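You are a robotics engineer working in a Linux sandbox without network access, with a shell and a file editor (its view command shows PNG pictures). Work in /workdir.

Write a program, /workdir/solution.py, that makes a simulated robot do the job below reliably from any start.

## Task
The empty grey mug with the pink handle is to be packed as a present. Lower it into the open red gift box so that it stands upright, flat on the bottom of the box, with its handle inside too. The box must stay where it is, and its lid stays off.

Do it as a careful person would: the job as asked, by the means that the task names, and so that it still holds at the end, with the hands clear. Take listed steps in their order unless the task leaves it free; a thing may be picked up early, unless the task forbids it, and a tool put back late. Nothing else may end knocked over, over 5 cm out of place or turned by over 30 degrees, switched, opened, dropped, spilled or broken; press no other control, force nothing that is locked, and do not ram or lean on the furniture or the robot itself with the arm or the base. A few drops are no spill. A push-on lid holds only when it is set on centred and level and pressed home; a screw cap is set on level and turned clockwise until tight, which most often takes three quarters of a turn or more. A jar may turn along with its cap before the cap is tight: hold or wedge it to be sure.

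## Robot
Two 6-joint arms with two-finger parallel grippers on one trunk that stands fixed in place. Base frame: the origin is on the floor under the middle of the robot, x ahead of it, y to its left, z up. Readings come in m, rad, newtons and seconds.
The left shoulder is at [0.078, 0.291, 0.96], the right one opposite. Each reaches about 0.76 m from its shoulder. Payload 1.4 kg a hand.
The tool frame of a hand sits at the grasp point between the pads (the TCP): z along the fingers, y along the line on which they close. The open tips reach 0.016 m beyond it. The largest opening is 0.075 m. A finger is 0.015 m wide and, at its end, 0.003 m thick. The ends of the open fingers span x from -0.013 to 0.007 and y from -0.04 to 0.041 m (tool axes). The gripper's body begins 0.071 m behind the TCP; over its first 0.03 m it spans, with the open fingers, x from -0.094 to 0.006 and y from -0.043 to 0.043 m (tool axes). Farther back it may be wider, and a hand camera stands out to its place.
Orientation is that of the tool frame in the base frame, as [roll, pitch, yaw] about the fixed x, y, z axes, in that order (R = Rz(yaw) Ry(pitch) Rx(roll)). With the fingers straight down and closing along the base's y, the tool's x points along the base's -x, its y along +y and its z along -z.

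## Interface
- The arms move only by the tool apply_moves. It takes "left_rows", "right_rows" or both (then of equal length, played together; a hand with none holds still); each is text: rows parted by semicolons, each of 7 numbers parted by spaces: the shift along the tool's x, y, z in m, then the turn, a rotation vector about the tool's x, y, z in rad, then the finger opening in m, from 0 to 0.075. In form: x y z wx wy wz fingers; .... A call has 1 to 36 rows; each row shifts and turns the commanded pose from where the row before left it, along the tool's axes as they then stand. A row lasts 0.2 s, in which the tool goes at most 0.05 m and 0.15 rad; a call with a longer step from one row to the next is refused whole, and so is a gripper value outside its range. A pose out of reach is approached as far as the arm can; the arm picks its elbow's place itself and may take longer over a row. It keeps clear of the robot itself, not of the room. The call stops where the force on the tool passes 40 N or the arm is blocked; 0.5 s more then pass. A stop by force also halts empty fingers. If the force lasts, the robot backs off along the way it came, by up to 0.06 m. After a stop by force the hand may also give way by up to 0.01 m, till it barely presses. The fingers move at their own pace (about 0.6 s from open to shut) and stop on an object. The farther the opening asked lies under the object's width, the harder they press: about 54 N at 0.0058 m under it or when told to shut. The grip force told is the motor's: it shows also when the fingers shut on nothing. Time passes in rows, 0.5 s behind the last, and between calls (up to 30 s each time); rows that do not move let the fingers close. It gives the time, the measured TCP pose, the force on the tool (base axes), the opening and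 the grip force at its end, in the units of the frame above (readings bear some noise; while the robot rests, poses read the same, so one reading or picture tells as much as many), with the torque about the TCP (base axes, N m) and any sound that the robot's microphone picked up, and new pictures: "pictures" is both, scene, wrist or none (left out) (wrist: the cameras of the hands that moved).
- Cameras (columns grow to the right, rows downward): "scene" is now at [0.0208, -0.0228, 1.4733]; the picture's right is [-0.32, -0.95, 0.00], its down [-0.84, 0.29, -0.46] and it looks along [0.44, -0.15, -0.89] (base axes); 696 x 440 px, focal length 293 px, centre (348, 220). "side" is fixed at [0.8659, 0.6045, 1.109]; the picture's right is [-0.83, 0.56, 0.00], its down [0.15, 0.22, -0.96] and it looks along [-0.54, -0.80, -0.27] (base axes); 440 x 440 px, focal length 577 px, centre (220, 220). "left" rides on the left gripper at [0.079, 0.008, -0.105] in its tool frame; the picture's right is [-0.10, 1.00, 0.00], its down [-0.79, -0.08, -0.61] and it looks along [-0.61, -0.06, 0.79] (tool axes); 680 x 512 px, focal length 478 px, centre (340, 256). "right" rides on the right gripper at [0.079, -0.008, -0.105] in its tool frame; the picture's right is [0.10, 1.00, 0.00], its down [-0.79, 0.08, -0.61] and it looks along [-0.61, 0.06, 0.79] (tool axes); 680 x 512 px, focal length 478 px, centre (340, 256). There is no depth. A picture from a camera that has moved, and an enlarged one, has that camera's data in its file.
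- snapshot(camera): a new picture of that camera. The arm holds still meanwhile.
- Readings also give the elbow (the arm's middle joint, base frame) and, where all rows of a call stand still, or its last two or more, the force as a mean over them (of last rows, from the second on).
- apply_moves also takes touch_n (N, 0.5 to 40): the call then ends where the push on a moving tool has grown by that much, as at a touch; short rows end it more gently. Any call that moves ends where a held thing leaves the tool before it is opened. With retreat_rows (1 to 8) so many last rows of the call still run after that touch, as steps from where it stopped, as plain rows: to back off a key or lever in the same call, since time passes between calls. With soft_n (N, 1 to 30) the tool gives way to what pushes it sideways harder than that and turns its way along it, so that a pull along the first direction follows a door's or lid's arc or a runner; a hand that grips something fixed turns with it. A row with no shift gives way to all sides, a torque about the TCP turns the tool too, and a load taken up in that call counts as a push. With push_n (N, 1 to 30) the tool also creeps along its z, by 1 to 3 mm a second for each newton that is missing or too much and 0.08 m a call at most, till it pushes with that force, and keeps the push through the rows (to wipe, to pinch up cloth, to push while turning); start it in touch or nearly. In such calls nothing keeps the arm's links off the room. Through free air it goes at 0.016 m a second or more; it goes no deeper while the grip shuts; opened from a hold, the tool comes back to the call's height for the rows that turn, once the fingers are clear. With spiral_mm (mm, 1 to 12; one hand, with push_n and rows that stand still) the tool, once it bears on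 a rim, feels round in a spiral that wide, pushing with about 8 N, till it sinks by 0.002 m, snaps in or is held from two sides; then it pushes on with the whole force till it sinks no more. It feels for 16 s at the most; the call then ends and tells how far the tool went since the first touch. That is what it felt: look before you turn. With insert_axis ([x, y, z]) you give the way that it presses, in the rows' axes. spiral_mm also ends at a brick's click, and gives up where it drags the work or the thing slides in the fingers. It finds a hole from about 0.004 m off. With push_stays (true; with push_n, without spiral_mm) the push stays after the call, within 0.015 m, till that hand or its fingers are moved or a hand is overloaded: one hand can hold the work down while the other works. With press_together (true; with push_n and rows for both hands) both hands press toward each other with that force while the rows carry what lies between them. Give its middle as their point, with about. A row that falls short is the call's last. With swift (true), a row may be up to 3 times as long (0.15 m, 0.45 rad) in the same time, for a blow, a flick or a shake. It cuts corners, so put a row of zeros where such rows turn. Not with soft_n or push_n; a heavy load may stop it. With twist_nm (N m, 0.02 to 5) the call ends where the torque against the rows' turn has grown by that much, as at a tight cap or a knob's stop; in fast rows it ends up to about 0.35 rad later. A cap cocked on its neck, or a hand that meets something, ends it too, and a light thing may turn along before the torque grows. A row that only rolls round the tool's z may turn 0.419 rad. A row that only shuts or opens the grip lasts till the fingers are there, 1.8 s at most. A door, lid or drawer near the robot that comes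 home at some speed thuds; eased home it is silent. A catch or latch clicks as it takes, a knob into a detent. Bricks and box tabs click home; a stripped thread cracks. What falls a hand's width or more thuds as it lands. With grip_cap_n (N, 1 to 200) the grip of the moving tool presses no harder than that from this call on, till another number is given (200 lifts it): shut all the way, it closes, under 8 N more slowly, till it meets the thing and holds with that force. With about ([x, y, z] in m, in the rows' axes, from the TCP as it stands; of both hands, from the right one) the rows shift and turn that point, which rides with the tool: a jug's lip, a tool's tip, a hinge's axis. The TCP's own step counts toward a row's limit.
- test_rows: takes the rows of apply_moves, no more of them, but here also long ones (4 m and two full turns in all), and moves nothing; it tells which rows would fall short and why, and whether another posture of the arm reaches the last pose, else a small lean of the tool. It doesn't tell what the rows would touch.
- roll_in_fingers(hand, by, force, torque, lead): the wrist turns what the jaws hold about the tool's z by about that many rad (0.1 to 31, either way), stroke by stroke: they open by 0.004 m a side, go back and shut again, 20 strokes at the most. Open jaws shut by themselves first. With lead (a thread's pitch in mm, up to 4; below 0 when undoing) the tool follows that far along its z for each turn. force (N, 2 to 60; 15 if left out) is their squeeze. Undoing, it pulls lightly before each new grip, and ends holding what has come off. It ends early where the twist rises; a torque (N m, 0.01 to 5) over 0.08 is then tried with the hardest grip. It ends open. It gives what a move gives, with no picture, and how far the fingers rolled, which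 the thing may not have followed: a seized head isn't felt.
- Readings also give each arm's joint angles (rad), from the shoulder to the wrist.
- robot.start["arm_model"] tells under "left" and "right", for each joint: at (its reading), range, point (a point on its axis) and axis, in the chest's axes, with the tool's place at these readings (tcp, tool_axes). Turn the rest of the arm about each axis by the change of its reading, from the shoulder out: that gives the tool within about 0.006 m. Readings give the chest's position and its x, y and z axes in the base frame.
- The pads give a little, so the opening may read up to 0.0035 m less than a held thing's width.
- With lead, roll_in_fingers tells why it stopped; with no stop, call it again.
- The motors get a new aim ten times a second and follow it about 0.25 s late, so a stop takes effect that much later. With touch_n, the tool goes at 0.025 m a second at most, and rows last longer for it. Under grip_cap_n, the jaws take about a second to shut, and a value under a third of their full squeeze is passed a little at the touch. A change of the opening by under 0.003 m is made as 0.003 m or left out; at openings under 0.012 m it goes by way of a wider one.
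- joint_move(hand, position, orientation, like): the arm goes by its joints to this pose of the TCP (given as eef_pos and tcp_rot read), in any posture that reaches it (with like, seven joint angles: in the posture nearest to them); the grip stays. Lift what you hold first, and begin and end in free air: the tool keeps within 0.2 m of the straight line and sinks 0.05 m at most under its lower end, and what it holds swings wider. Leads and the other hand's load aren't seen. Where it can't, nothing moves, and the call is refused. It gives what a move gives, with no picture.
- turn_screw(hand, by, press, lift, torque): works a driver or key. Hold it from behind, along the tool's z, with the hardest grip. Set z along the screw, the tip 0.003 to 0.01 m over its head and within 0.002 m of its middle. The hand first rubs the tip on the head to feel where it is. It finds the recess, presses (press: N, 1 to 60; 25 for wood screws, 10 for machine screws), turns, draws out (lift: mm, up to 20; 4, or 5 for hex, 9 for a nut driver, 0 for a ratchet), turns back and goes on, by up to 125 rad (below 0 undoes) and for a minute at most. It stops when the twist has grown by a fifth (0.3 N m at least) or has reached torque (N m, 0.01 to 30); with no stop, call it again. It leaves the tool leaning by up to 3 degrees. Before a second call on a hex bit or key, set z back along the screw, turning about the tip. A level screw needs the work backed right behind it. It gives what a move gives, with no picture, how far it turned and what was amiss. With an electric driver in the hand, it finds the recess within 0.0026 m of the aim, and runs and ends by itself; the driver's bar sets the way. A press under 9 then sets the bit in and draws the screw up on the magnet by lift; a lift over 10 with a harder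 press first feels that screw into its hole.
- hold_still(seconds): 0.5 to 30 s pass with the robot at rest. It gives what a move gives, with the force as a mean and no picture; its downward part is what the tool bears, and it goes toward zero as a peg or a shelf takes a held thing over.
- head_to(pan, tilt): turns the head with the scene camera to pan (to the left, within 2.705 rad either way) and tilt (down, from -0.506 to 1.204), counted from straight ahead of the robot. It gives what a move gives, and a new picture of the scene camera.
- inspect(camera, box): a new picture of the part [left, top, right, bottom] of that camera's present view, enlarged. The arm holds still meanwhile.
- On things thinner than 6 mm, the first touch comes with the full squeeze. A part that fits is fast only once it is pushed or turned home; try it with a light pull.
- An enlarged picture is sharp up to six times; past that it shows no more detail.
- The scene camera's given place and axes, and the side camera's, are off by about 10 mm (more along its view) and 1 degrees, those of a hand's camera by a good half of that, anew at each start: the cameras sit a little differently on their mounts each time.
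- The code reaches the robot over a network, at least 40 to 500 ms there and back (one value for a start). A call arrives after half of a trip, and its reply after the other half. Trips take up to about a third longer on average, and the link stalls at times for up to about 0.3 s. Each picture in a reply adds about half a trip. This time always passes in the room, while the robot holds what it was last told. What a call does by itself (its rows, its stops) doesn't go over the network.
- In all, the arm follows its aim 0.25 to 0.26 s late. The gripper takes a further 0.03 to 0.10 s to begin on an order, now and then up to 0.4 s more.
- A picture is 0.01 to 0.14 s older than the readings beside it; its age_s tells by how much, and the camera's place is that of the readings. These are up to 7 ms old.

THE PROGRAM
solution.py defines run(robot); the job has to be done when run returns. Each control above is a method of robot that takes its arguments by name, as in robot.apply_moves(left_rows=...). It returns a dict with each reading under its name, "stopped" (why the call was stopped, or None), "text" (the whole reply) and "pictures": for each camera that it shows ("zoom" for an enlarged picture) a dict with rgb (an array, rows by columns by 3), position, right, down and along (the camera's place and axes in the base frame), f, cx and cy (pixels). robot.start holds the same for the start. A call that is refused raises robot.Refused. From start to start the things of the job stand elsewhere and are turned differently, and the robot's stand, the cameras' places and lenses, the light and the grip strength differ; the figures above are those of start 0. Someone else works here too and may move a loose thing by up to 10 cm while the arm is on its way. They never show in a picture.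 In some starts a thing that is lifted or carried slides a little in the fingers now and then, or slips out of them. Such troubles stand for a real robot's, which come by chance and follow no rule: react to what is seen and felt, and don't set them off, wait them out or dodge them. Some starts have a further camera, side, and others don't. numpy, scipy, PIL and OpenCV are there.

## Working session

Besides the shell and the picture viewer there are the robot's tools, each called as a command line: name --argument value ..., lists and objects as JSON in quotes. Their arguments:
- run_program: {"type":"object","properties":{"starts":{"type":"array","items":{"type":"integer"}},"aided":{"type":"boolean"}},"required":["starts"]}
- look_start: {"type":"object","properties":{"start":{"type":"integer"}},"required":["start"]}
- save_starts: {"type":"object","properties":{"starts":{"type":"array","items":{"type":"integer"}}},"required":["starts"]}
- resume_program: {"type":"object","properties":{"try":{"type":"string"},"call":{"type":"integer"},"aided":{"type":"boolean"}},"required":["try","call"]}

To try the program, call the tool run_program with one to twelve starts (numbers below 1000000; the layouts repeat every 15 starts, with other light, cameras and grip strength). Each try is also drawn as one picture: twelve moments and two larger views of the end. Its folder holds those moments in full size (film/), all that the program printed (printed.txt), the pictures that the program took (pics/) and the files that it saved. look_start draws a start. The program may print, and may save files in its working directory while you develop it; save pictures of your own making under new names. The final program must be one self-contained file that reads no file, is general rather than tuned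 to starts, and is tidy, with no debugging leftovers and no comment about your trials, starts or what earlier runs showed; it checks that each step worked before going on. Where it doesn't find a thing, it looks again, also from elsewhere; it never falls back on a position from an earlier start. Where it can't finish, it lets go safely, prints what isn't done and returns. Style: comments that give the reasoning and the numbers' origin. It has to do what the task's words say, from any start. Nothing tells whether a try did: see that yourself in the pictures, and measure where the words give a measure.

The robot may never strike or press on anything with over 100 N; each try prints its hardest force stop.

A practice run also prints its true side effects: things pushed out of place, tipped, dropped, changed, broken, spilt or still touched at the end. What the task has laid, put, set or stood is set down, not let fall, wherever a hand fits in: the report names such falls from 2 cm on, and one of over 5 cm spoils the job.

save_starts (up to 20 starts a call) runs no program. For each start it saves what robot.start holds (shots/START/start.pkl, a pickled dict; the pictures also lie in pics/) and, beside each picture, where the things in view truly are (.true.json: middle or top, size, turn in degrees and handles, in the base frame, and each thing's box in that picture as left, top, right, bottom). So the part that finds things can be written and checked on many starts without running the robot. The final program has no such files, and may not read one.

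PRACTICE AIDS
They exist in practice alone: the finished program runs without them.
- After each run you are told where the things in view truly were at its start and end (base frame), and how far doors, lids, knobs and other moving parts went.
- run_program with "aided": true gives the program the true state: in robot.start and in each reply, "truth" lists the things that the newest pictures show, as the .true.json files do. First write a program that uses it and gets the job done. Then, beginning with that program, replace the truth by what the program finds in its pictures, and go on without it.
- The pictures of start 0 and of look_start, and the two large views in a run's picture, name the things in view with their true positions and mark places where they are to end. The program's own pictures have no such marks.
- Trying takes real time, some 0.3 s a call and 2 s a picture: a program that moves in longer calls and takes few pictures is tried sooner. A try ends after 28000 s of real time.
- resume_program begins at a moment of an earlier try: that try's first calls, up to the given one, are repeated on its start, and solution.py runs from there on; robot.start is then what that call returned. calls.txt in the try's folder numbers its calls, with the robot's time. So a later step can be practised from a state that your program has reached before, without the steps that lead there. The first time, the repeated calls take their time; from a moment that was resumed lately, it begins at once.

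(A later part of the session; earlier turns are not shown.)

```bash
cd /workdir && wc -l src/*.py && cat src/10_head.py src/20_vision.py
```

```text
   88 src/10_head.py
  501 src/20_vision.py
  177 src/30_arm.py
  195 src/40_plan.py
  379 src/50_job.py
 1340 total
"""Pack the grey mug into the open red gift box."""
import itertools

import cv2
import numpy as np
from scipy.interpolate import CubicSpline
from scipy.spatial import ConvexHull
from scipy.spatial.transform import Rotation

# ---------------------------------------------------------------------------
# Shapes, in m, measured on the things themselves.  The origin of mug and box is
# the middle of the foot, z is up, and the mug's handle points along its x.
# ---------------------------------------------------------------------------
TABLE_Z = 0.75                      # a first guess; the fit may move it
MUG_H, MUG_R, MUG_BORE = 0.100, 0.0403, 0.0363
MUG_RIM = [(MUG_R, 0.0987), (0.0383, MUG_H), (MUG_BORE, 0.0987)]     # its section (radius, z)
MUG_FOOT = [(0.0393, 0.0037), (0.0355, 0.0)]                        # that of the foot's bevel
HANDLE_PATH = [(0.042, 0.0855), (0.055, 0.0878), (0.0665, 0.0775), (0.0725, 0.056),
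               (0.068, 0.0335), (0.056, 0.023), (0.042, 0.018)]  # the tube's middle (x, z)
HANDLE_TUBE = 0.0056                # the tube's radius
BOX_H, BOX_OUT = 0.0962, 0.0645     # height and half width of the red outside
BOX_LINING = 0.0639                 # half width of the white lining at the rim
BOX_ROOM, BOX_FLOOR = 0.062, 0.004  # half width of the free room, height of its floor

UP = np.array([0.0, 0.0, 1.0])
DEG = np.pi / 180
FIXED = 1e-6                        # the doubt of what a fit must leave alone


def turn(vector):
    return Rotation.from_rotvec(vector).as_matrix()


def turn_vector(R):
    return Rotation.from_matrix(R).as_rotvec()


def unit(v):
    return v / np.maximum(np.linalg.norm(v, axis=-1, keepdims=True), 1e-12)


def heading(angle):
    """The level unit vector(s) at this angle from x."""
    return np.stack([np.cos(angle), np.sin(angle), np.zeros_like(angle, float)], -1)


def wrap(angle):
    return (angle + np.pi) % (2 * np.pi) - np.pi


class Pose:
    """A place p and axes R (as columns)."""

    def __init__(self, p, R):
        self.p, self.R = np.array(p, float), np.array(R, float)

    def __matmul__(self, other):
        return Pose(self.p + self.R @ other.p, self.R @ other.R)

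    def inv(self):
        return Pose(-self.p @ self.R, self.R.T)

    def outward(self, points):
        return self.p + np.asarray(points) @ self.R.T

    def inward(self, points):
        return (np.asarray(points) - self.p) @ self.R

    def shifted(self, by):
        return Pose(self.p + by, self.R)

    def turned(self, vector, about):
        R = turn(vector)
        return Pose(about + R @ (self.p - about), R @ self.R)

    @property
    def yaw(self):
        return np.arctan2(self.R[1, 0], self.R[0, 0])

    @property
    def lean(self):
        return np.arccos(np.clip(self.R[2, 2], -1, 1))


def upright(p, yaw):
    return Pose(p, turn(yaw * UP))


# ---------------------------------------------------------------------------
# Seeing.  There is no depth and no camera is quite where it is said to be, so
# edge models of known size are fitted to the pictures, together with the
# cameras' own poses.  A model is a set of marks: a point on an edge, the edge's
# direction, the side on which a colour channel is higher, and that channel.
# ---------------------------------------------------------------------------
LIGHT, WHITE, RED, PINK, EITHER, SHEEN = range(6)   # EITHER: of unknown sign; SHEEN: light, if it shows


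def join(parts):
    return [np.concatenate(column) for column in zip(*parts)]


def line_marks(a, b, side, channel, count):
    a, b = np.array(a, float), np.array(b, float)
    share = (np.arange(count)[:, None] + 0.5) / count
    return (a + share * (b - a), np.tile(unit(b - a), (count, 1)),
            np.tile(np.array(side, float), (count, 1)), np.full(count, channel))


def solid(points):
    """The planes of the convex solid round these points."""
    return np.unique(ConvexHull(points).equations.round(9), axis=0)


def block(xs, ys, zs):
    return np.array(list(itertools.product(xs, ys, zs)), float)


def blocked(planes, points, eye):
    """Which of the points does the solid hide from the eye?"""
    start = points @ planes[:, :3].T + planes[:, 3]
    rate = (eye - points) @ planes[:, :3].T
    share = -start / np.where(abs(rate) < 1e-12, 1e-12, rate)
    enters = np.where(rate <= -1e-12, share, 0).max(1)
    leaves = np.where(rate > -1e-12, share, 1).min(1)
    return np.maximum(enters, 0) < np.minimum(leaves, 1)


def handle_line(steps):
    spline = CubicSpline(np.arange(len(HANDLE_PATH)), [(x, 0, z) for x, z in HANDLE_PATH])
    return spline(steps), unit(spline(steps, 1))


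MUG_SOLID = solid([MUG_R * 1.03 * heading(a) + z * UP
                   for a in np.arange(0, 360, 15) * DEG for z in (0, MUG_H + 0.001)])
HANDLE_SOLID = solid((handle_line(np.arange(7))[0][:, None] + block((0, 0.008), (-0.011, 0.011), (-0.007, 0.007)))
                     .reshape(-1, 3))
BOX_SOLIDS = [solid(block((BOX_ROOM, BOX_OUT + 0.001), (-BOX_OUT, BOX_OUT), (0, BOX_H + 0.001))
                    @ turn(k * 90 * DEG * UP)) for k in range(4)]


def ring_marks(section, out, eye, side, channel):
    """The upper (`side` 1) or lower outline of a ring with this section, in the directions `out`."""
    along = np.cross(UP, out)
    corners = np.array([radius * out + z * UP for radius, z in section])
    across = side * unit(np.cross(eye - corners[0], along))
    outermost = corners[(corners * across).sum(2).argmax(0), np.arange(len(out))]
    return outermost, along, -across, np.full(len(out), channel)


def body_marks(eye):
    """The mug without its handle: the rim (a ridge, brighter than the walls), foot and flanks."""
    distance = np.hypot(eye[0], eye[1])
    facing, half = np.arctan2(eye[1], eye[0]), np.arccos(min(MUG_R / distance, 1))
    near = heading(facing + np.linspace(-0.95, 0.95, 24) * half)
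    slope = (eye[2] - MUG_H) / distance
    if slope > 0.12:
        parts = [ring_marks(MUG_RIM, heading(np.arange(48) * np.pi / 24), eye, side, LIGHT) for side in (-1, 1)]
    else:                       # edge-on, only its crest against the room is sure to show
        far = heading(facing + np.pi + np.linspace(-0.95, 0.95, 24) * (np.pi - half))
        parts = [ring_marks(MUG_RIM, far if slope > 0 else near, eye, 1, EITHER),
                 ring_marks(MUG_RIM, near, eye, -1, SHEEN)]
        if slope > 0.03:
            parts.append(ring_marks(MUG_RIM, near, eye, 1, SHEEN))
    parts.append(ring_marks(MUG_FOOT, near[1::2], eye, -1, EITHER))
    for out in heading(facing + np.array([-half, half])):
        parts.append(line_marks(MUG_FOOT[0][0] * out + 0.008 * UP, MUG_R * out + (MUG_H - 0.004) * UP,
                                -out, EITHER, 20))
    return join(parts)


def handle_marks(eye):
    middle, along = handle_line(np.linspace(0.4, 5.6, 18))
    across = unit(np.cross(along, eye - middle))
    marks = join([(middle + side * HANDLE_TUBE * across, along, -side * across, np.full(len(middle), PINK))
                  for side in (-1, 1)])
    free = ~blocked(MUG_SOLID, marks[0], eye)
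    return [column[free] for column in marks]


def mug_marks(eye):
    return join([body_marks(eye), handle_marks(eye)])


def box_marks(eye):
    """The white lining's rim, and the outline of the red walls that face the eye."""
    parts = []
    for k in range(4):
        out, along = heading(k * 90 * DEG), heading((k + 1) * 90 * DEG)
        faces = eye @ out > BOX_OUT
        parts.append(line_marks(BOX_LINING * (out - 0.94 * along) + BOX_H * UP,
                                BOX_LINING * (out + 0.94 * along) + BOX_H * UP, -out, WHITE, 20))
        if faces:
            parts.append(line_marks(BOX_OUT * (out - 0.9 * along), BOX_OUT * (out + 0.9 * along), UP, RED, 10))
        if faces != (eye @ along > BOX_OUT):
            corner = BOX_OUT * (out + along)
            parts.append(line_marks(corner + 0.006 * UP, corner + (BOX_H - 0.006) * UP,
                                    -along if faces else -out, RED, 12))
    return join(parts)


# A finger's outline in the tool frame as (x, thickness beyond its pad, z): the
# back of the edge that faces the hand's camera, and the far edge of the pad.
FINGER_BACK = [(0.0075, 0.0016, 0.0163), (0.0075, 0.0067, -0.0097), (0.0075, 0.012, -0.0217)]
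FINGER_EDGE = [(0.0065, 0, 0.0171), (-0.004, 0, 0.0167), (-0.0131, 0, 0.0078), (-0.0245, 0, -0.0097)]


def finger_marks(opening):
    parts = []
    for side, path in itertools.product((-1, 1), (FINGER_BACK, FINGER_EDGE)):
        path = (np.array(path) + (0, opening / 2, 0)) * (1, side, 1)
        parts += [line_marks(a, b, (0, 1, 0), EITHER, 10) for a, b in zip(path, path[1:])]
    return join(parts)


# The rest of the hand in the tool frame, a few mm oversize.
PALM = block((-0.097, 0.012), (-0.052, 0.052), (-0.097, -0.052))
WRIST = block((-0.076, -0.01), (-0.033, 0.033), (-0.26, -0.097))
STALK = block((-0.02, 0.08), (-0.016, 0.016), (-0.132, -0.116))
HOUSING = block((0.072, 0.106), (-0.022, 0.022), (-0.139, -0.105))      # of the hand's camera


def hand_solids(opening):
    """Fingers, palm and wrist: what they hide is ignored."""
    finger = np.vstack([block((-0.01, 0.009), (-0.002, 0.005), (0.019,)),
                        block((-0.09, 0.012), (-0.002, 0.027), (-0.06,))]) + (0, opening / 2, 0)
    return [solid(part) for part in (finger, finger * (1, -1, 1), PALM, WRIST)]


class Body(Pose):
    """A pose for the fit to find.  It is expected where it is first put, give or take
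    `doubt`: three shifts (m) and three turns (rad), in the base axes."""

    def __init__(self, pose, doubt, marks=None, solids=(), middle=0.07 * UP):
        super().__init__(pose.p, pose.R)
        self.expected = Pose(pose.p, pose.R)
        self.doubt = np.array(doubt, float)
        self.marks, self.solids, self.middle = marks, solids, middle

    def put(self, pose):
        self.p, self.R = pose.p.copy(), pose.R.copy()

    def pose(self):
        return Pose(self.p, self.R)


def doubt(metres, radians):
    return [metres] * 3 + [radians] * 3


def standing(across, height, yaw):
    """The doubt of a thing that stands on the table."""
    return [across, across, height, FIXED, FIXED, yaw]


def mug_body(pose, doubts):
    return Body(pose, doubts, mug_marks, [MUG_SOLID])


def box_body(pose, doubts):
    return Body(pose, doubts, box_marks, BOX_SOLIDS)


class Picture:
    def __init__(self, data):
        self.rgb, self.f = data["rgb"], data["f"]
        self.centre = np.array([data["cx"], data["cy"]]) - 0.5      # as array indices
        self.size = np.array(self.rgb.shape[1::-1])
        axes = np.array([data["right"], data["down"], data["along"]]).T
        self.told = Pose(data["position"], Rotation.from_matrix(axes).as_matrix())
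        r, g, b = cv2.split(cv2.GaussianBlur(self.rgb.astype(np.float32), (0, 0), 0.8))
        # Red card, yellow ribbon and black table all lack blue, so blue marks the white lining.
        light = (r + g + b) / 3
        self.channels = [light, b, r - b, r - g, b, light]

    def project(self, eye, points):
        local = eye.inward(points)
        return self.f * local[..., :2] / np.maximum(local[..., 2:], 1e-3) + self.centre

    def holds(self, pixels, margin=3):
        return ((pixels > margin) & (pixels < self.size - 1 - margin)).all(-1)


def look_up(image, pixels):
    flat = np.round(pixels).astype(int)
    return image[np.clip(flat[..., 1], 0, image.shape[0] - 1), np.clip(flat[..., 0], 0, image.shape[1] - 1)]


class Camera(Body):
    """One viewpoint with its pictures.  `screens` are (pose, solids) that stand in its view;
    `own` are solids in the camera's frame that ride with it."""

    def __init__(self, pose, doubts, pictures, screens=(), own=()):
        super().__init__(pose, doubts)
        self.pictures, self.screens = list(pictures), list(screens)
        self.own = own


def visible_marks(camera, picture, thing, others):
    """The thing's marks in this picture: points, pixels, normals (to the high side), channels."""
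    points, along, side, channel = thing.marks(thing.inward(camera.p))
    points = thing.outward(points)
    pixels = picture.project(camera, points)
    keep = picture.holds(pixels) & (camera.inward(points)[:, 2] > 0.03)
    screens = camera.screens + [(other, other.solids) for other in others if other is not thing]
    if camera.own:
        screens.append((camera @ camera.own[0], camera.own[1]))
    for pose, solids in screens:
        local, eye = pose.inward(points), pose.inward(camera.p)
        for planes in solids:
            keep &= ~blocked(planes, local, eye)
    tangent = unit(picture.project(camera, points + 1e-4 * along @ thing.R.T) - pixels)
    normal = np.stack([-tangent[:, 1], tangent[:, 0]], 1)
    high = picture.project(camera, points + 1e-4 * side @ thing.R.T) - pixels
    normal *= np.where((high * normal).sum(1) < 0, -1, 1)[:, None]
    return points[keep], pixels[keep], normal[keep], channel[keep]


def find_edges(picture, pixels, normal, channel, reach):
    """For each mark the offset (px) along its normal to the likeliest edge within `reach`,
    and that edge's slope in grey levels a pixel (0 where there is none)."""
    steps = np.arange(-np.ceil(reach) - 1, np.ceil(reach) + 1.01, 0.5)
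    tangent = np.stack([-normal[:, 1], normal[:, 0]], 1)
    grid = (pixels[:, None, None] + steps[:, None, None] * normal[:, None, None]
            + np.array([-1.5, 0, 1.5])[:, None] * tangent[:, None, None]).astype(np.float32)
    profile = np.zeros((len(pixels), len(steps)), np.float32)
    for c in np.unique(channel):
        rows = channel == c
        read = cv2.remap(picture.channels[c], grid[rows].reshape(rows.sum(), -1, 2), None,
                         cv2.INTER_LINEAR, borderMode=cv2.BORDER_REPLICATE)
        profile[rows] = read.reshape(rows.sum(), -1, 3).mean(2)
    slope = profile[:, 2:] - profile[:, :-2]
    slope[channel == EITHER] = abs(slope[channel == EITHER])
    before, here, after, steps = slope[:, :-2], slope[:, 1:-1], slope[:, 2:], steps[2:-2]
    peak = (here >= before) & (here > after) & (here > 2.0)         # 2 levels: above the grain
    merit = np.where(peak, np.sqrt(abs(here)) * np.exp(-0.5 * (steps / reach) ** 2), 0)
    at = np.arange(len(pixels)), merit.argmax(1)
    between = 0.25 * (before[at] - after[at]) / np.minimum(before[at] - 2 * here[at] + after[at], -1e-6)
    found = merit[at] > 0
    return np.where(found, steps[at[1]] + between, 0), np.where(found, here[at], 0)


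def pixels_per_metre(camera, picture, thing):
    return picture.f / max(camera.inward(thing.outward(thing.middle))[2], 0.05)


NARROWING = (0.006, 0.005, 0.004, 0.003, 0.002, 0.0015, 0.0012, 0.0012)


def fit(cameras, things, reaches=NARROWING):
    """Gauss-Newton on all poses at once, seeking edges ever nearer (m) to the model.
    Returns each body's covariance."""
    bodies = list(things) + list(cameras)
    slots = [slice(6 * i, 6 * i + 6) for i in range(len(bodies))]
    for reach in reaches:
        A = np.diag(np.concatenate([body.doubt for body in bodies]) ** -2.0)
        b = -A @ np.concatenate([np.r_[body.p - body.expected.p, turn_vector(body.R @ body.expected.R.T)]
                                 for body in bodies])
        for (i, thing), (k, camera) in itertools.product(enumerate(things), enumerate(cameras, len(things))):
            for picture in camera.pictures:
                points, pixels, normal, channel = visible_marks(camera, picture, thing, things)
                if not len(points):
                    continue
                scale = pixels_per_metre(camera, picture, thing)
                window = max(reach * scale, 2.0)
                offset, slope = find_edges(picture, pixels, normal, channel, window)
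                # An edge is trusted to 1 px or 0.5 mm; faint and stray ones count less.
                weight = (np.minimum(slope / 8, 1) / (1 + (offset / (0.4 * window)) ** 2) ** 2
                          / max(1.0, 0.0005 * scale) ** 2)
                local = camera.inward(points)
                pull = (np.c_[normal, -(normal * local[:, :2]).sum(1) / local[:, 2]]
                        * (picture.f / local[:, 2:])) @ camera.R.T
                J = np.zeros((len(points), len(b)))
                J[:, slots[i]] = np.c_[pull, np.cross(points - thing.p, pull)]
                J[:, slots[k]] = -np.c_[pull, np.cross(points - camera.p, pull)]
                A += J.T @ (J * weight[:, None])
                b += J.T @ (weight * offset)
        step = np.linalg.solve(A, b)
        for body, slot in zip(bodies, slots):
            body.put(Pose(body.p + step[slot][:3], turn(step[slot][3:]) @ body.R))
    covariance = np.linalg.inv(A)
    for body, slot in zip(bodies, slots):
        body.covariance = covariance[slot, slot]


def agreement(camera, thing, others=()):
    """The share of the thing's visible marks that lie on an edge, and how many are visible."""
    hits = []
    for picture in camera.pictures:
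        _, pixels, normal, channel = visible_marks(camera, picture, thing, others)
        if len(pixels):
            window = max(0.0009 * pixels_per_metre(camera, picture, thing), 1.5)
            offset, slope = find_edges(picture, pixels, normal, channel, window)
            hits += list(((slope > 3) & (abs(offset) <= window))[channel != SHEEN])
    return (np.mean(hits) if hits else 0.0), len(hits)


class Votes:
    """Slides outlines over a camera's first picture, by up to `reach` m at the thing's
    distance, and tells how well they lie on edges."""

    def __init__(self, camera, thing, reach):
        self.camera, self.picture = camera, camera.pictures[0]
        scale = pixels_per_metre(camera, self.picture, thing)
        self.cell = max(1.0, 0.001 * scale)         # a millimetre or a pixel
        self.span = int(reach * scale / self.cell) + 1
        self.slopes = []
        for channel in self.picture.channels:
            small = cv2.resize(channel, None, fx=1 / self.cell, fy=1 / self.cell, interpolation=cv2.INTER_AREA)
            self.slopes.append([np.pad(part, self.span + 1)
                                for part in np.gradient(cv2.GaussianBlur(small, (0, 0), 1.2))])

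    def cast(self, thing, others):
        """The votes for each slide (no slide is in the middle) and the number of voters."""
        _, pixels, normal, channel = visible_marks(self.camera, self.picture, thing, others)
        side = 2 * self.span + 1
        votes = np.zeros((side, side), np.float32)
        for (x, y), (nx, ny), c in zip(np.round((pixels + 0.5) / self.cell + 0.5).astype(int), normal, channel):
            part = np.s_[y:y + side, x:x + side]
            slope = self.slopes[c][1][part] * np.float32(nx) + self.slopes[c][0][part] * np.float32(ny)
            votes += np.clip(0.5 * abs(slope) if c == EITHER else slope, 0, 5)
        return votes, len(pixels)


def along_sight(camera, thing, depths, rolls=(0,)):
    """The thing's poses at these changes of its distance and rolls about the line of sight."""
    middle = thing.outward(thing.middle)
    sight = unit(middle - camera.p)
    return [thing.turned(roll * sight, middle).shifted(depth * sight) for depth in depths for roll in rolls]


def lock_on(camera, thing, mover, reach, poses=None, others=()):
    """Slide the outlines that the thing has in these poses over one picture, and put `mover`
    (the camera or the thing) where they lie best on edges."""
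    ballot, picture = Votes(camera, thing, reach), camera.pictures[0]
    start = thing.pose()
    best, best_pose = -1, start
    for pose in poses or [start]:
        thing.put(pose)
        votes, voters = ballot.cast(thing, others)
        merit = votes.max() / (voters + 20)         # 20: a handful of marks proves little
        if merit > best:
            middle = thing.outward(thing.middle)
            slide = (np.array(np.unravel_index(votes.argmax(), votes.shape))[::-1] - ballot.span) * ballot.cell
            seen = unit(camera.R @ np.r_[(picture.project(camera, middle) + slide - picture.centre) / picture.f, 1])
            swing = turn(np.cross(unit(middle - camera.p), seen))
            best, best_pose = merit, Pose(camera.p + swing @ (thing.p - camera.p), swing @ thing.R)
    if mover is thing:
        thing.put(best_pose)
    else:
        thing.put(start)
        camera.put(start @ best_pose.inv() @ camera)


def lock_in_space(cameras, thing, reach, turns=((0, 0, 0),), others=()):
    """Put the thing where its outline lies best on edges in all the cameras at once, trying
    these turns about its middle and all shifts up to `reach` (m along x, y and z)."""
    shifts = np.stack(np.meshgrid(*[np.arange(-(r // 0.0015), r // 0.0015 + 1) * 0.0015 for r in reach]), -1)
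    shifts = shifts.reshape(-1, 3)
    start, middle = thing.pose(), thing.outward(thing.middle)
    ballots = [Votes(camera, thing, 1.5 * max(reach)) for camera in cameras]
    slides = [(b.picture.project(b.camera, middle + shifts) - b.picture.project(b.camera, middle)) / b.cell + b.span
              for b in ballots]
    nearness = 1 - 0.1 * (shifts ** 2).sum(1) / max(reach) ** 2     # of equals, the least shift wins
    best, best_pose = -1, start
    for vector in turns:
        thing.put(start.turned(vector, middle))
        casts = [ballot.cast(thing, others) for ballot in ballots]
        merit = (nearness * sum(look_up(votes, slide) for (votes, _), slide in zip(casts, slides))
                 / (sum(voters for _, voters in casts) + 20))
        if merit.max() > best:
            best, best_pose = merit.max(), thing.shifted(shifts[merit.argmax()])
    thing.put(best_pose)


def sweep_table(camera, picture, height, step, score_of, count, apart):
    """The best few places on the table ahead (x, y, angle) for a score of many places."""
    xs, ys = np.meshgrid(np.arange(0.3, 0.9, step), np.arange(-0.8, 0.8, step))
    places = np.stack([xs.ravel(), ys.ravel(), np.full(xs.size, height)], 1)
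    places = places[picture.holds(picture.project(camera, places + 0.05 * UP), 8)]
    if not len(places):
        return []
    score, angle = score_of(places)
    found = []
    while len(found) < count and score.max() > 0:
        i = score.argmax()
        found.append((upright(places[i], angle[i]), score[i]))
        score[np.linalg.norm(places - places[i], axis=1) < apart] = 0
    return found


def box_guesses(camera, picture, height):
    """Places where red walls stand round a pale opening."""
    r, g, b = cv2.split(picture.rgb.astype(np.float32) + 4)
    red = ((r > 1.7 * b) & (r > 1.5 * g) & (r > 45)).astype(np.float32)
    pale = ((np.minimum(g, b) > 0.55 * r) & (b > 60)).astype(np.float32)

    def score_of(places):
        scores = []
        yaws = np.arange(0, 90, 10) * DEG
        for yaw in yaws:
            R = turn(yaw * UP)
            opening = block((-0.052, 0, 0.052), (-0.052, 0, 0.052), (BOX_H,)) @ R.T
            inside = look_up(pale, picture.project(camera, places[:, None] + opening)).mean(1)
            walls, weights = 0, 1e-9
            for k in range(4):
                face = block((BOX_OUT,), (-0.052, -0.025, 0.025, 0.052), (0.02, 0.05, 0.085))
                face = face @ turn((yaw + k * 90 * DEG) * UP).T
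                weight = np.maximum(unit(camera.p - places) @ heading(yaw + k * 90 * DEG) - 0.1, 0)
                walls = walls + weight * look_up(red, picture.project(camera, places[:, None] + face)).mean(1)
                weights = weights + weight
            scores.append(inside * walls / weights)
        return np.max(scores, 0) - 0.3, yaws[np.argmax(scores, 0)]

    return [pose for pose, _ in sweep_table(camera, picture, height, 0.008, score_of, 3, 0.06)]


def mug_guesses(camera, picture, height):
    """Places where a grey shape of the mug's size is lighter than the table all round."""
    r, g, b = cv2.split(cv2.GaussianBlur(picture.rgb.astype(np.float32), (0, 0), 0.7) + 8)
    grey = (np.maximum(np.maximum(r, g), b) < 1.45 * np.minimum(np.minimum(r, g), b)).astype(np.float32)
    level = np.log(b)

    def score_of(places):
        facing = np.arctan2(camera.p[1] - places[:, 1], camera.p[0] - places[:, 0])
        # The outline as (angle from the camera's side, height): far rim, flanks, foot.
        outline = ([(a, MUG_H) for a in range(90, 271, 20)] + [(a, 0.012) for a in range(-60, 61, 30)]
                   + [(a, z) for a in (-90, 90) for z in (0.02, 0.04, 0.06, 0.08)])
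        angles, heights = np.array(outline).T
        out, base = heading(facing[:, None] + angles * DEG), places[:, None] + heights[:, None] * UP
        inner = picture.project(camera, base + (MUG_R - 0.005) * out)
        outer = picture.project(camera, base + (MUG_R + 0.012) * out)
        contrast = np.clip((look_up(level, inner) - look_up(level, outer)) / 0.4, -0.5, 1)
        filled = picture.project(camera, base + 0.5 * MUG_R * out)
        score = (contrast * look_up(grey, inner)).mean(1) * look_up(grey, filled).mean(1)
        return score - 0.2, np.zeros(len(places))

    return [pose for pose, _ in sweep_table(camera, picture, height, 0.005, score_of, 5, 0.04)]


def handle_yaw(cameras, mug, others=()):
    """The turn of the mug about its axis that puts the handle on pink, and how many points
    of the handle's middle line then lie on pink."""
    middle, along = handle_line(np.linspace(0.5, 5.5, 24))
    turns = np.arange(-180, 180, 3) * DEG
    points = mug.outward(np.array([middle @ turn(a * UP).T for a in turns]))
    merit, hits = np.zeros(len(turns)), np.zeros(len(turns))
    for camera in cameras:
        flat = points.reshape(-1, 3)
        shown = ~blocked(MUG_SOLID, mug.inward(flat), mug.inward(camera.p))
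        for pose, solids in camera.screens + [(other, other.solids) for other in others]:
            for planes in solids:
                shown &= ~blocked(planes, pose.inward(flat), pose.inward(camera.p))
        for picture in camera.pictures:
            r, g, b = cv2.split(cv2.GaussianBlur(picture.rgb.astype(np.float32), (0, 0), 1.5) + 4)
            # The handle has 1.3 to 2.5 times as much red as green, the red card more, grey less.
            pink = np.clip((r / g - 1.2) / 0.25, 0, 1) * np.clip((3.2 - r / g) / 0.6, 0, 1) * (b > 0.7 * g)
            pixels = picture.project(camera, points)
            counts = shown.reshape(len(turns), -1) & picture.holds(pixels)
            value = look_up(pink, pixels)
            merit += (counts * (value - 0.5)).sum(1)
            hits += (counts * value).sum(1)
    best = np.convolve(np.r_[merit[-1], merit, merit[0]], np.ones(3), "valid").argmax()
    return turns[best], hits[best]


class TableMap:
    """How far each place on the table round the mug is from the table's edge and from all
    things but mug and box, judged by the edges in a picture."""
    CELL, SPAN = 0.003, 0.27

    def __init__(self, camera, mug, box):
        picture, steps = camera.pictures[0], np.arange(-self.SPAN, self.SPAN, self.CELL)
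        self.corner = mug.p[:2] - self.SPAN
        shade = np.log(cv2.GaussianBlur(picture.rgb.astype(np.float32), (0, 0), 1.5) + 12)
        slope = np.hypot(*np.gradient(shade, axis=(0, 1))).max(2)
        for thing, plan in ((mug, MUG_POINTS * (1.25, 1.25, 0)), (box, block(*[(-0.075, 0.075)] * 2, (0,)))):
            halo = picture.project(camera, thing.outward(np.vstack([plan - 0.01 * UP, plan + 0.11 * UP])))
            cv2.fillConvexPoly(slope, cv2.convexHull(halo.astype(np.int32)), 0)
        # The top's cloudy pattern and soft shadows change by under 7 % a pixel, outlines by over 11 %.
        _, lines = cv2.connectedComponents((slope > 0.06).astype(np.uint8))
        outlines = cv2.dilate(np.isin(lines, lines[slope > 0.1]).astype(np.uint8), np.ones((3, 3)))
        pixels = picture.project(camera, mug.p + np.stack([*np.meshgrid(steps, steps), np.zeros((len(steps),) * 2)], -1))
        free = np.pad((look_up(outlines, pixels) == 0) & picture.holds(pixels), 1)
        self.room = cv2.distanceTransform(free.astype(np.uint8), cv2.DIST_L2, 5)[1:-1, 1:-1] * self.CELL

    def room_at(self, places):
        return look_up(self.room, (places[..., :2] - self.corner) / self.CELL)
```

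```bash
cd /workdir && cat src/30_arm.py src/40_plan.py
```

```text
# ---------------------------------------------------------------------------
# The arms.  All goals are true poses, in the frame that the head camera sets;
# each arm keeps how its true pose differs from its reading.
# ---------------------------------------------------------------------------
OPEN = 0.075
POINTING_DOWN = np.diag([-1.0, 1.0, -1.0])
JOINT_STIFFNESS = (80.0, 80.0, 10.0)    # N m/rad of shoulder, elbow and wrist, from their sag under a load


class Trouble(Exception):
    """A step did not work as planned."""


def tool_axes(azimuth, tilt):
    """Fingers `tilt` from straight down towards `azimuth`, closing level across that way."""
    return turn(azimuth * UP) @ turn((0, -tilt, 0)) @ POINTING_DOWN


def between(a, b, share):
    return Pose(a.p + share * (b.p - a.p), turn(share * turn_vector(b.R @ a.R.T)) @ a.R)


class Link:
    """The robot, with its newest readings."""

    def __init__(self, robot):
        self.robot, self.now = robot, dict(robot.start)

    def call(self, name, **arguments):
        try:
            reply = getattr(self.robot, name)(**arguments)
        except self.robot.Refused as refusal:
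            raise Trouble("%s was refused (%s)" % (name, refusal))
        self.now.update(reply)
        return reply

    def picture(self, camera):
        return Picture(self.call("snapshot", camera=camera)["pictures"][camera])


class Arm:
    def __init__(self, link, side):
        self.link, self.side = link, side
        self.sign = 1 if side == "left" else -1
        self.opening = OPEN
        self.error = Pose(np.zeros(3), np.eye(3))       # true pose = reading @ error
        self.mount = None                               # the camera in the tool frame
        start = link.robot.start
        model = start["arm_model"][side]
        base, shoulder, _, elbow, wrist, swivel, roll = np.array(model["point"]) + start["chest position"]
        tool = Pose(np.add(model["tcp"], start["chest position"]), np.array(model["tool_axes"]).T)
        self.base = np.r_[base[:2], shoulder[2]]
        self.shoulder_out = np.linalg.norm(shoulder - self.base)
        self.upper, self.fore = np.linalg.norm(elbow - shoulder), np.linalg.norm(wrist - elbow)
        # The last two axes cross in one point, which lies in the arm's upright plane.
        axes = np.array(model["axis"][5:7]).T
        cross = swivel + axes[:, 0] * np.linalg.lstsq(axes, roll - swivel, rcond=None)[0][0]
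        self.cross, self.neck = tool.inward(cross), np.linalg.norm(cross - wrist)

    def reading(self):
        now = self.link.now
        return Pose(now[self.side + "_eef_pos"],
                    Rotation.from_euler("xyz", now[self.side + "_tcp_rot"]).as_matrix())

    def pose(self):
        return self.reading() @ self.error

    def width(self):
        return self.link.now[self.side + "_grip_width"]

    def joints_at(self, reading):
        """Shoulder and wrist joint for this tool pose, and the unit vector along the neck."""
        cross = reading.outward(self.cross)
        out = unit((cross - self.base) * (1, 1, 0))
        neck = unit(out * (out @ reading.R[:, 2]) + UP * reading.R[2, 2])
        return self.base + self.shoulder_out * out, cross - self.neck * neck, neck

    def spare_reach(self, pose):
        """How far (m) the arm could stretch beyond this pose; below zero if it can't get there."""
        shoulder, wrist, neck = self.joints_at(pose @ self.error.inv())
        span = np.linalg.norm(wrist - shoulder)
        spare = self.upper + self.fore - span
        if spare > 0:
            fold = np.arccos(np.clip((span ** 2 + self.fore ** 2 - self.upper ** 2) / (2 * span * self.fore), -1, 1))
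            forearm = np.arcsin((wrist[2] - shoulder[2]) / span) - fold
            bend = forearm - np.arctan2(neck[2], neck @ unit((wrist - self.base) * (1, 1, 0)))
            if bend > 98 * DEG:             # the wrist's range ends 102 degrees down from the forearm
                return -0.01
        return spare

    def screens(self):
        """What this arm hides from the other cameras."""
        pose = self.pose()
        _, wrist, _ = self.joints_at(self.reading())
        elbow = np.array(self.link.now[self.side + "_elbow"])
        link = block((-0.04, 0.04), (-0.04, 0.04), (-0.04, 0.04))
        return [(pose, hand_solids(self.width()) + [solid(STALK), solid(HOUSING)]),
                (upright(np.zeros(3), 0), [solid(np.vstack([link + wrist, link + elbow]))])]

    def rows(self, goals, step, opening):
        """Rows from where the tool is read to be through these goals, in straight lines."""
        rows, here = [], self.reading()
        for goal in goals:
            goal = goal @ self.error.inv()
            swing = turn_vector(here.R.T @ goal.R)
            count = int(max(np.linalg.norm(goal.p - here.p) / step, np.linalg.norm(swing) / (3 * step))) + 1
            for i in range(count):
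                shift = (goal.p - here.p) / count @ between(here, goal, i / count).R
                rows.append(" ".join("%.5f" % v for v in (*shift, *swing / count, opening)))
            here = goal
        return rows

    def play(self, rows, **options):
        for i in range(0, len(rows), 36):
            reply = self.link.call("apply_moves", **{self.side + "_rows": "; ".join(rows[i:i + 36])}, **options)
            if reply["stopped"]:
                raise Trouble("the %s arm was stopped (%s)" % (self.side, reply["stopped"]))

    def move(self, *goals, step=0.035, **options):
        """Go through the goals, `step` m a row."""
        self.play(self.rows(goals, step, self.opening), **options)

    def settle(self, goal, within=0.002, tries=3):
        """The soft joints come to rest some mm off: make up for that."""
        for _ in range(tries):
            here = self.pose()
            if np.linalg.norm(goal.p - here.p) < within and np.linalg.norm(turn_vector(goal.R @ here.R.T)) < DEG:
                break
            self.move(goal, step=0.01)

    def braced(self, goal, weight, at):
        """The goal to ask for so that the arm ends at `goal` while it takes up `weight` (N,
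        below zero to give it off) that hangs at the point `at`."""
        shoulder, wrist, _ = self.joints_at(self.reading())
        axis = np.cross(unit((wrist - self.base) * (1, 1, 0)), UP)
        shift, swing = np.zeros(3), np.zeros(3)
        for joint, stiffness in zip((shoulder, self.link.now[self.side + "_elbow"], wrist), JOINT_STIFFNESS):
            bend = axis * (np.cross(at - joint, weight * UP) @ axis) / stiffness
            shift, swing = shift + np.cross(bend, goal.p - joint), swing + bend
        return Pose(goal.p + shift, turn(swing) @ goal.R)

    def grip(self, opening, **options):
        self.opening = opening
        self.play(["0 0 0 0 0 0 %.4f" % opening] * 3, **options)

    def measure_mount(self):
        """Find the camera's place on the hand from the open fingers in its picture."""
        picture = self.link.picture(self.side)
        told = self.reading().inv() @ picture.told
        camera = Camera(told, doubt(0.006, 0.6 * DEG), [picture])
        fingers = Body(upright(np.zeros(3), 0), doubt(FIXED, FIXED),
                       lambda eye: finger_marks(self.width()), middle=np.zeros(3))
        lock_on(camera, fingers, camera, 0.018, along_sight(camera, fingers, np.arange(-0.012, 0.013, 0.004)))
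        fit([camera], [fingers], (0.003, 0.002, 0.002, 0.001, 0.001, 0.0006, 0.0006))
        self.mount = camera.pose() if agreement(camera, fingers)[0] > 0.5 else told

    def camera(self, metres, radians, screens=()):
        """A new picture of the hand's camera, expected where the hand is believed to be."""
        picture = self.link.picture(self.side)
        return Camera(self.pose() @ self.mount, doubt(metres, radians), [picture], screens,
                      own=(self.mount.inv(), hand_solids(self.width())))

    def learn(self, seen, in_hand):
        """Something that rides at `in_hand` was seen at `seen`: that tells where the hand is."""
        self.error = self.reading().inv() @ seen @ in_hand.inv()

    def azimuth_to(self, point):
        return np.arctan2(point[1] - self.base[1], point[0] - self.base[0])

    def park(self, wider=0.0):
        """Beside the head camera's view of the table, with the light floor behind the open fingers."""
        goal = Pose((0.23 - 0.6 * wider, self.sign * (0.45 + wider), 1.0), tool_axes(self.sign * 1.2, 0))
        if np.linalg.norm(self.pose().p - goal.p) > 0.04:
            self.opening = OPEN
            self.move(goal)


# ---------------------------------------------------------------------------
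# Planning.  The mug is wider than the hand opens, so it is pinched by its wall.
# The arms reach it only with the hand tilted; the fingers then close across the
# arm's direction, on the mug's left or right side, which also leaves the hand
# above the box.  How the hand is turned at each end sets the handle into a
# corner of the box, the only place where it has room to spare.
# ---------------------------------------------------------------------------
FINGER_TIP = np.array([0.0065, 0, 0.017])       # the lowest point of a tilted pad
APPROACH_OPENING = 0.045            # 20 mm of play on each side of the wall
RELEASE_OPENING = 0.020             # 5 mm a side more than a pinch reads
CARRY_HEIGHT = BOX_H + 0.026        # of the mug's foot: clears the box after a slide in the fingers
STAGING_HEIGHT = 0.025              # of the foot, while the mug is only moved across the table
TILTS = np.arange(20, 69, 4) * DEG  # beyond that the palm comes down to the box's rim
SWINGS = np.arange(-32, 33, 4) * DEG            # of the hand, away from its arm's own direction
NO_WAY = 1000.0                     # the cost of what can't be done


def grip_on(side, tilt):
    """The tool's pose on a mug whose x is the hand's azimuth; `side` is 1 on its left."""
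    # As deep as the palm lets it go, which matters when the mug slides.  The pad then spans a
    # chord of the wall, and pushes the mug unless that chord's middle is abreast of its axis.
    depth = np.interp(tilt / DEG, (36, 52, 68), (0.036, 0.027, 0.019))
    ahead = (depth * np.tan(tilt) - 0.015 * np.cos(tilt)) / 2
    R = tool_axes(0, tilt)
    return Pose((ahead, side * MUG_BORE, MUG_H - depth) - R @ FINGER_TIP, R)


def hand_azimuth(tool):
    pointing = tool.R[:, 2] - tool.R[:, 0]          # at any tilt, one of the two points ahead
    return np.arctan2(pointing[1], pointing[0])


def finger_points(opening):
    """The backs of both fingers along their two edges, in the tool frame."""
    behind = np.linspace(-0.017, 0.05, 14)
    thickness = np.interp(behind, (-0.017, 0.0097, 0.0217, 0.05), (0.002, 0.0067, 0.012, 0.025))
    far_edge = np.interp(behind, (-0.017, -0.0078, 0.0097, 0.05), (-0.004, -0.0131, -0.0245, -0.06))
    return np.vstack([np.c_[x, side * (opening / 2 + thickness), -behind]
                      for x in (np.full(14, 0.0075), far_edge) for side in (-1, 1)])


# The lowest parts of a tilted hand behind its fingers: the camera and the palm's front edge.
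HAND_POINTS = np.vstack([block((0.076, 0.089, 0.102), (-0.022, 0, 0.022), (-0.135, -0.109)),
                         block((0.012,), (-0.05, -0.025, 0, 0.025, 0.05), (-0.055, -0.095))])
HANDLE_POINTS = handle_line(np.linspace(0, 6, 19))[0]
MUG_POINTS = np.vstack([MUG_R * heading(np.arange(0, 360, 7.5) * DEG)]
                       + [HANDLE_POINTS + HANDLE_TUBE * heading(a * DEG) for a in range(-90, 91, 45)])


def gap_to_box(points, box):
    """How far the nearest of these points stays from the outside of the box."""
    local = box.inward(points)
    return np.maximum(abs(local[:, :2]).max(1) - BOX_OUT, local[:, 2] - BOX_H).min()


def lowered_points(held):
    """All that goes below the box's rim, in the frame of a mug held at `held`."""
    fingers = held.inward(finger_points(RELEASE_OPENING))
    return np.vstack([MUG_POINTS, fingers[fingers[:, 2] < BOX_H - BOX_FLOOR + 0.005]])


def seat(box, yaw, points):
    """Where a mug with this yaw stands best in the box, and the play it then has each way."""
    flat = (points @ turn((yaw - box.yaw) * UP).T)[:, :2]
    low, high = flat.min(0), flat.max(0)
    return upright(box.outward(np.r_[-(low + high) / 2, BOX_FLOOR]), yaw), BOX_ROOM - (high - low).max() / 2


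def shortfall(value, least, ample):
    """The cost of a margin: none from `ample` on, 10 at `least`, no way under that."""
    return NO_WAY if value < least else 10 * max(0.0, (ample - value) / (ample - least)) ** 2


def reach_cost(arm, tool, lift, least):
    return shortfall(min(arm.spare_reach(tool), arm.spare_reach(tool.shifted(lift * UP))), least, 0.045)


def swing_cost(swing):
    """Turned sideways, the camera behind the hand comes near whatever stands beside."""
    return (swing / (20 * DEG)) ** 2


def best_seat(arm, held, box, least_spare=0.015):
    """The cheapest way to stand a mug held like this in the box: (cost, the mug's pose)."""
    points = lowered_points(held)
    straight = arm.azimuth_to(box.p) - hand_azimuth(held.inv())
    best = (NO_WAY, None)
    for swing in SWINGS:
        mug, play = seat(box, straight + swing, points)
        cost = swing_cost(swing) + 2 * shortfall(play, 0.005, 0.014)
        if cost < best[0]:
            tool = mug @ held.inv()
            cost += (reach_cost(arm, tool, CARRY_HEIGHT, least_spare)
                     + shortfall(gap_to_box(tool.outward(HAND_POINTS), box), 0.008, 0.02))
            if cost < best[0]:
                best = (cost, mug)
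    return best


def grasps(arms, mug, box, lift):
    """All ways to take the mug and raise it by `lift`, cheapest first: (cost, arm, held)."""
    found, fingers = [], finger_points(APPROACH_OPENING)
    for arm, side, tilt, swing in itertools.product(arms, (-1, 1), TILTS, SWINGS):
        tool = upright(mug.p, arm.azimuth_to(mug.p) + swing) @ grip_on(side, tilt)
        # A steep hand pinches deeper and keeps its camera high; one on the mug's outer
        # side hides less from the head.
        cost = (swing_cost(swing) + (max(tilt - 36 * DEG, 0) / (9 * DEG)) ** 2 + (side != arm.sign)
                + reach_cost(arm, tool, lift, 0.015))
        if cost < NO_WAY:
            held = tool.inv() @ mug
            to_handle = np.linalg.norm(held.outward(HANDLE_POINTS)[:, None] - fingers, axis=2).min()
            hand = tool.outward(np.vstack([fingers, HAND_POINTS]))
            cost += shortfall(to_handle - HANDLE_TUBE, 0.008, 0.018) + shortfall(gap_to_box(hand, box), 0.008, 0.025)
            if cost < NO_WAY:
                found.append((cost, arm, held))
    return sorted(found, key=lambda way: way[0])


def best_packing(arms, mug, box):
    """The cheapest way to take the mug and stand it in the box: (cost, arm, held)."""
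    best = (NO_WAY, None, None)
    for cost, arm, held in grasps(arms, mug, box, CARRY_HEIGHT):
        if cost >= best[0]:
            break
        cost += best_seat(arm, held, box)[0]
        if cost < best[0]:
            best = (cost, arm, held)
    return best


def staging_places(arms, mug, box, table):
    """Free places for the mug, the best first: within easy reach of the arm nearest the box."""
    packer = min(arms, key=lambda arm: np.linalg.norm(arm.base - box.p))
    steps = np.arange(-0.18, 0.181, 0.015)
    places = mug.p + block(steps, steps, (0,))
    ways = mug.p + np.linspace(0, 1, 25)[:, None, None] * (places - mug.p)
    # The handle sweeps 78 mm round the place; on the way, the foot's 40 mm must be clear.
    free = (table.room_at(places) > 0.075) & (table.room_at(ways).min(0) > min(0.045, 0.8 * table.room_at(mug.p)))
    # Within 0.52 m the arm reaches with ease; within 0.18 m of the box the hand has little room.
    cost = (np.maximum(np.linalg.norm((places - packer.base)[:, :2], axis=1), 0.52)
            + 2 * np.maximum(0.18 - np.linalg.norm(places - box.p, axis=1), 0)
            + 0.15 * np.linalg.norm(places - mug.p, axis=1))
    return places[free][np.argsort(cost[free])]


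def best_staging(arms, mug, box, table):
    """The cheapest way to stand the mug somewhere else and pack it from there:
    (cost of both, arm, held, the mug's new pose)."""
    best, tried = (NO_WAY, None, None, None), []
    takes = grasps(arms, mug, box, STAGING_HEIGHT)
    for place in staging_places(arms, mug, box, table):
        if len(tried) == 5 or any(np.linalg.norm(place - other) < 0.035 for other in tried):
            continue
        tried.append(place)
        for swing in (0, -20 * DEG, 20 * DEG):
            moves = []
            for cost, arm, held in takes[:40]:
                staged = upright(place, arm.azimuth_to(place) + swing - hand_azimuth(held.inv()))
                moves.append((cost + swing_cost(swing) + reach_cost(arm, staged @ held.inv(), STAGING_HEIGHT, 0.015)
                              + passing_cost(held, mug, staged, box), arm, held, staged))
            cost, arm, held, staged = min(moves, key=lambda move: move[0], default=best)
            if 0.5 * cost < best[0] and cost < NO_WAY:      # half: a low carry asks less of the grip
                cost = 0.5 * cost + best_packing(arms, staged, box)[0]
                if cost < best[0]:
                    best = (cost, arm, held, staged)
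    return best


def passing_cost(held, start, end, box):
    """For how near mug and hand come to the box on a low way between these poses of the mug."""
    points = np.vstack([MUG_POINTS, held.inward(np.vstack([finger_points(RELEASE_OPENING), HAND_POINTS]))])
    gap = min(gap_to_box(between(start, end, share).outward(points), box) for share in (0.25, 0.5, 0.75, 1))
    return shortfall(gap, 0.012, 0.03)


def lookout(arm, target, head):
    """Where this arm holds its camera to see the target from as far beside the head as it can,
    or None."""
    best, heads_view = (0, None), unit(target - head)
    # Look through the middle of the open fingers, 15 mm past their tips.
    gap = unit(np.array([0.0, 0.0, 0.032]) - arm.mount.p)
    ahead = tool_axes(0, 0) @ gap
    for azimuth, slope, distance in itertools.product(np.arange(-120, 121, 6) * DEG, np.arange(16, 41, 8) * DEG,
                                                      np.arange(0.4, 0.8, 0.04)):
        R = tool_axes(azimuth, 90 * DEG - slope - np.arctan2(ahead[0], -ahead[2]))
        view = R @ gap
        tool = Pose(target - distance * view - R @ arm.mount.p, R)
        merit = np.linalg.norm(np.cross(view, heads_view)) / distance
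        if (merit > best[0] and arm.sign * np.cross(view, heads_view)[2] > 0
                and abs(wrap(azimuth - arm.azimuth_to(tool.p))) < 70 * DEG
                and tool.p[2] > TABLE_Z + 0.21 and 0.025 < arm.spare_reach(tool) < 0.3):
            best = (merit, tool)
    return best[1]
```

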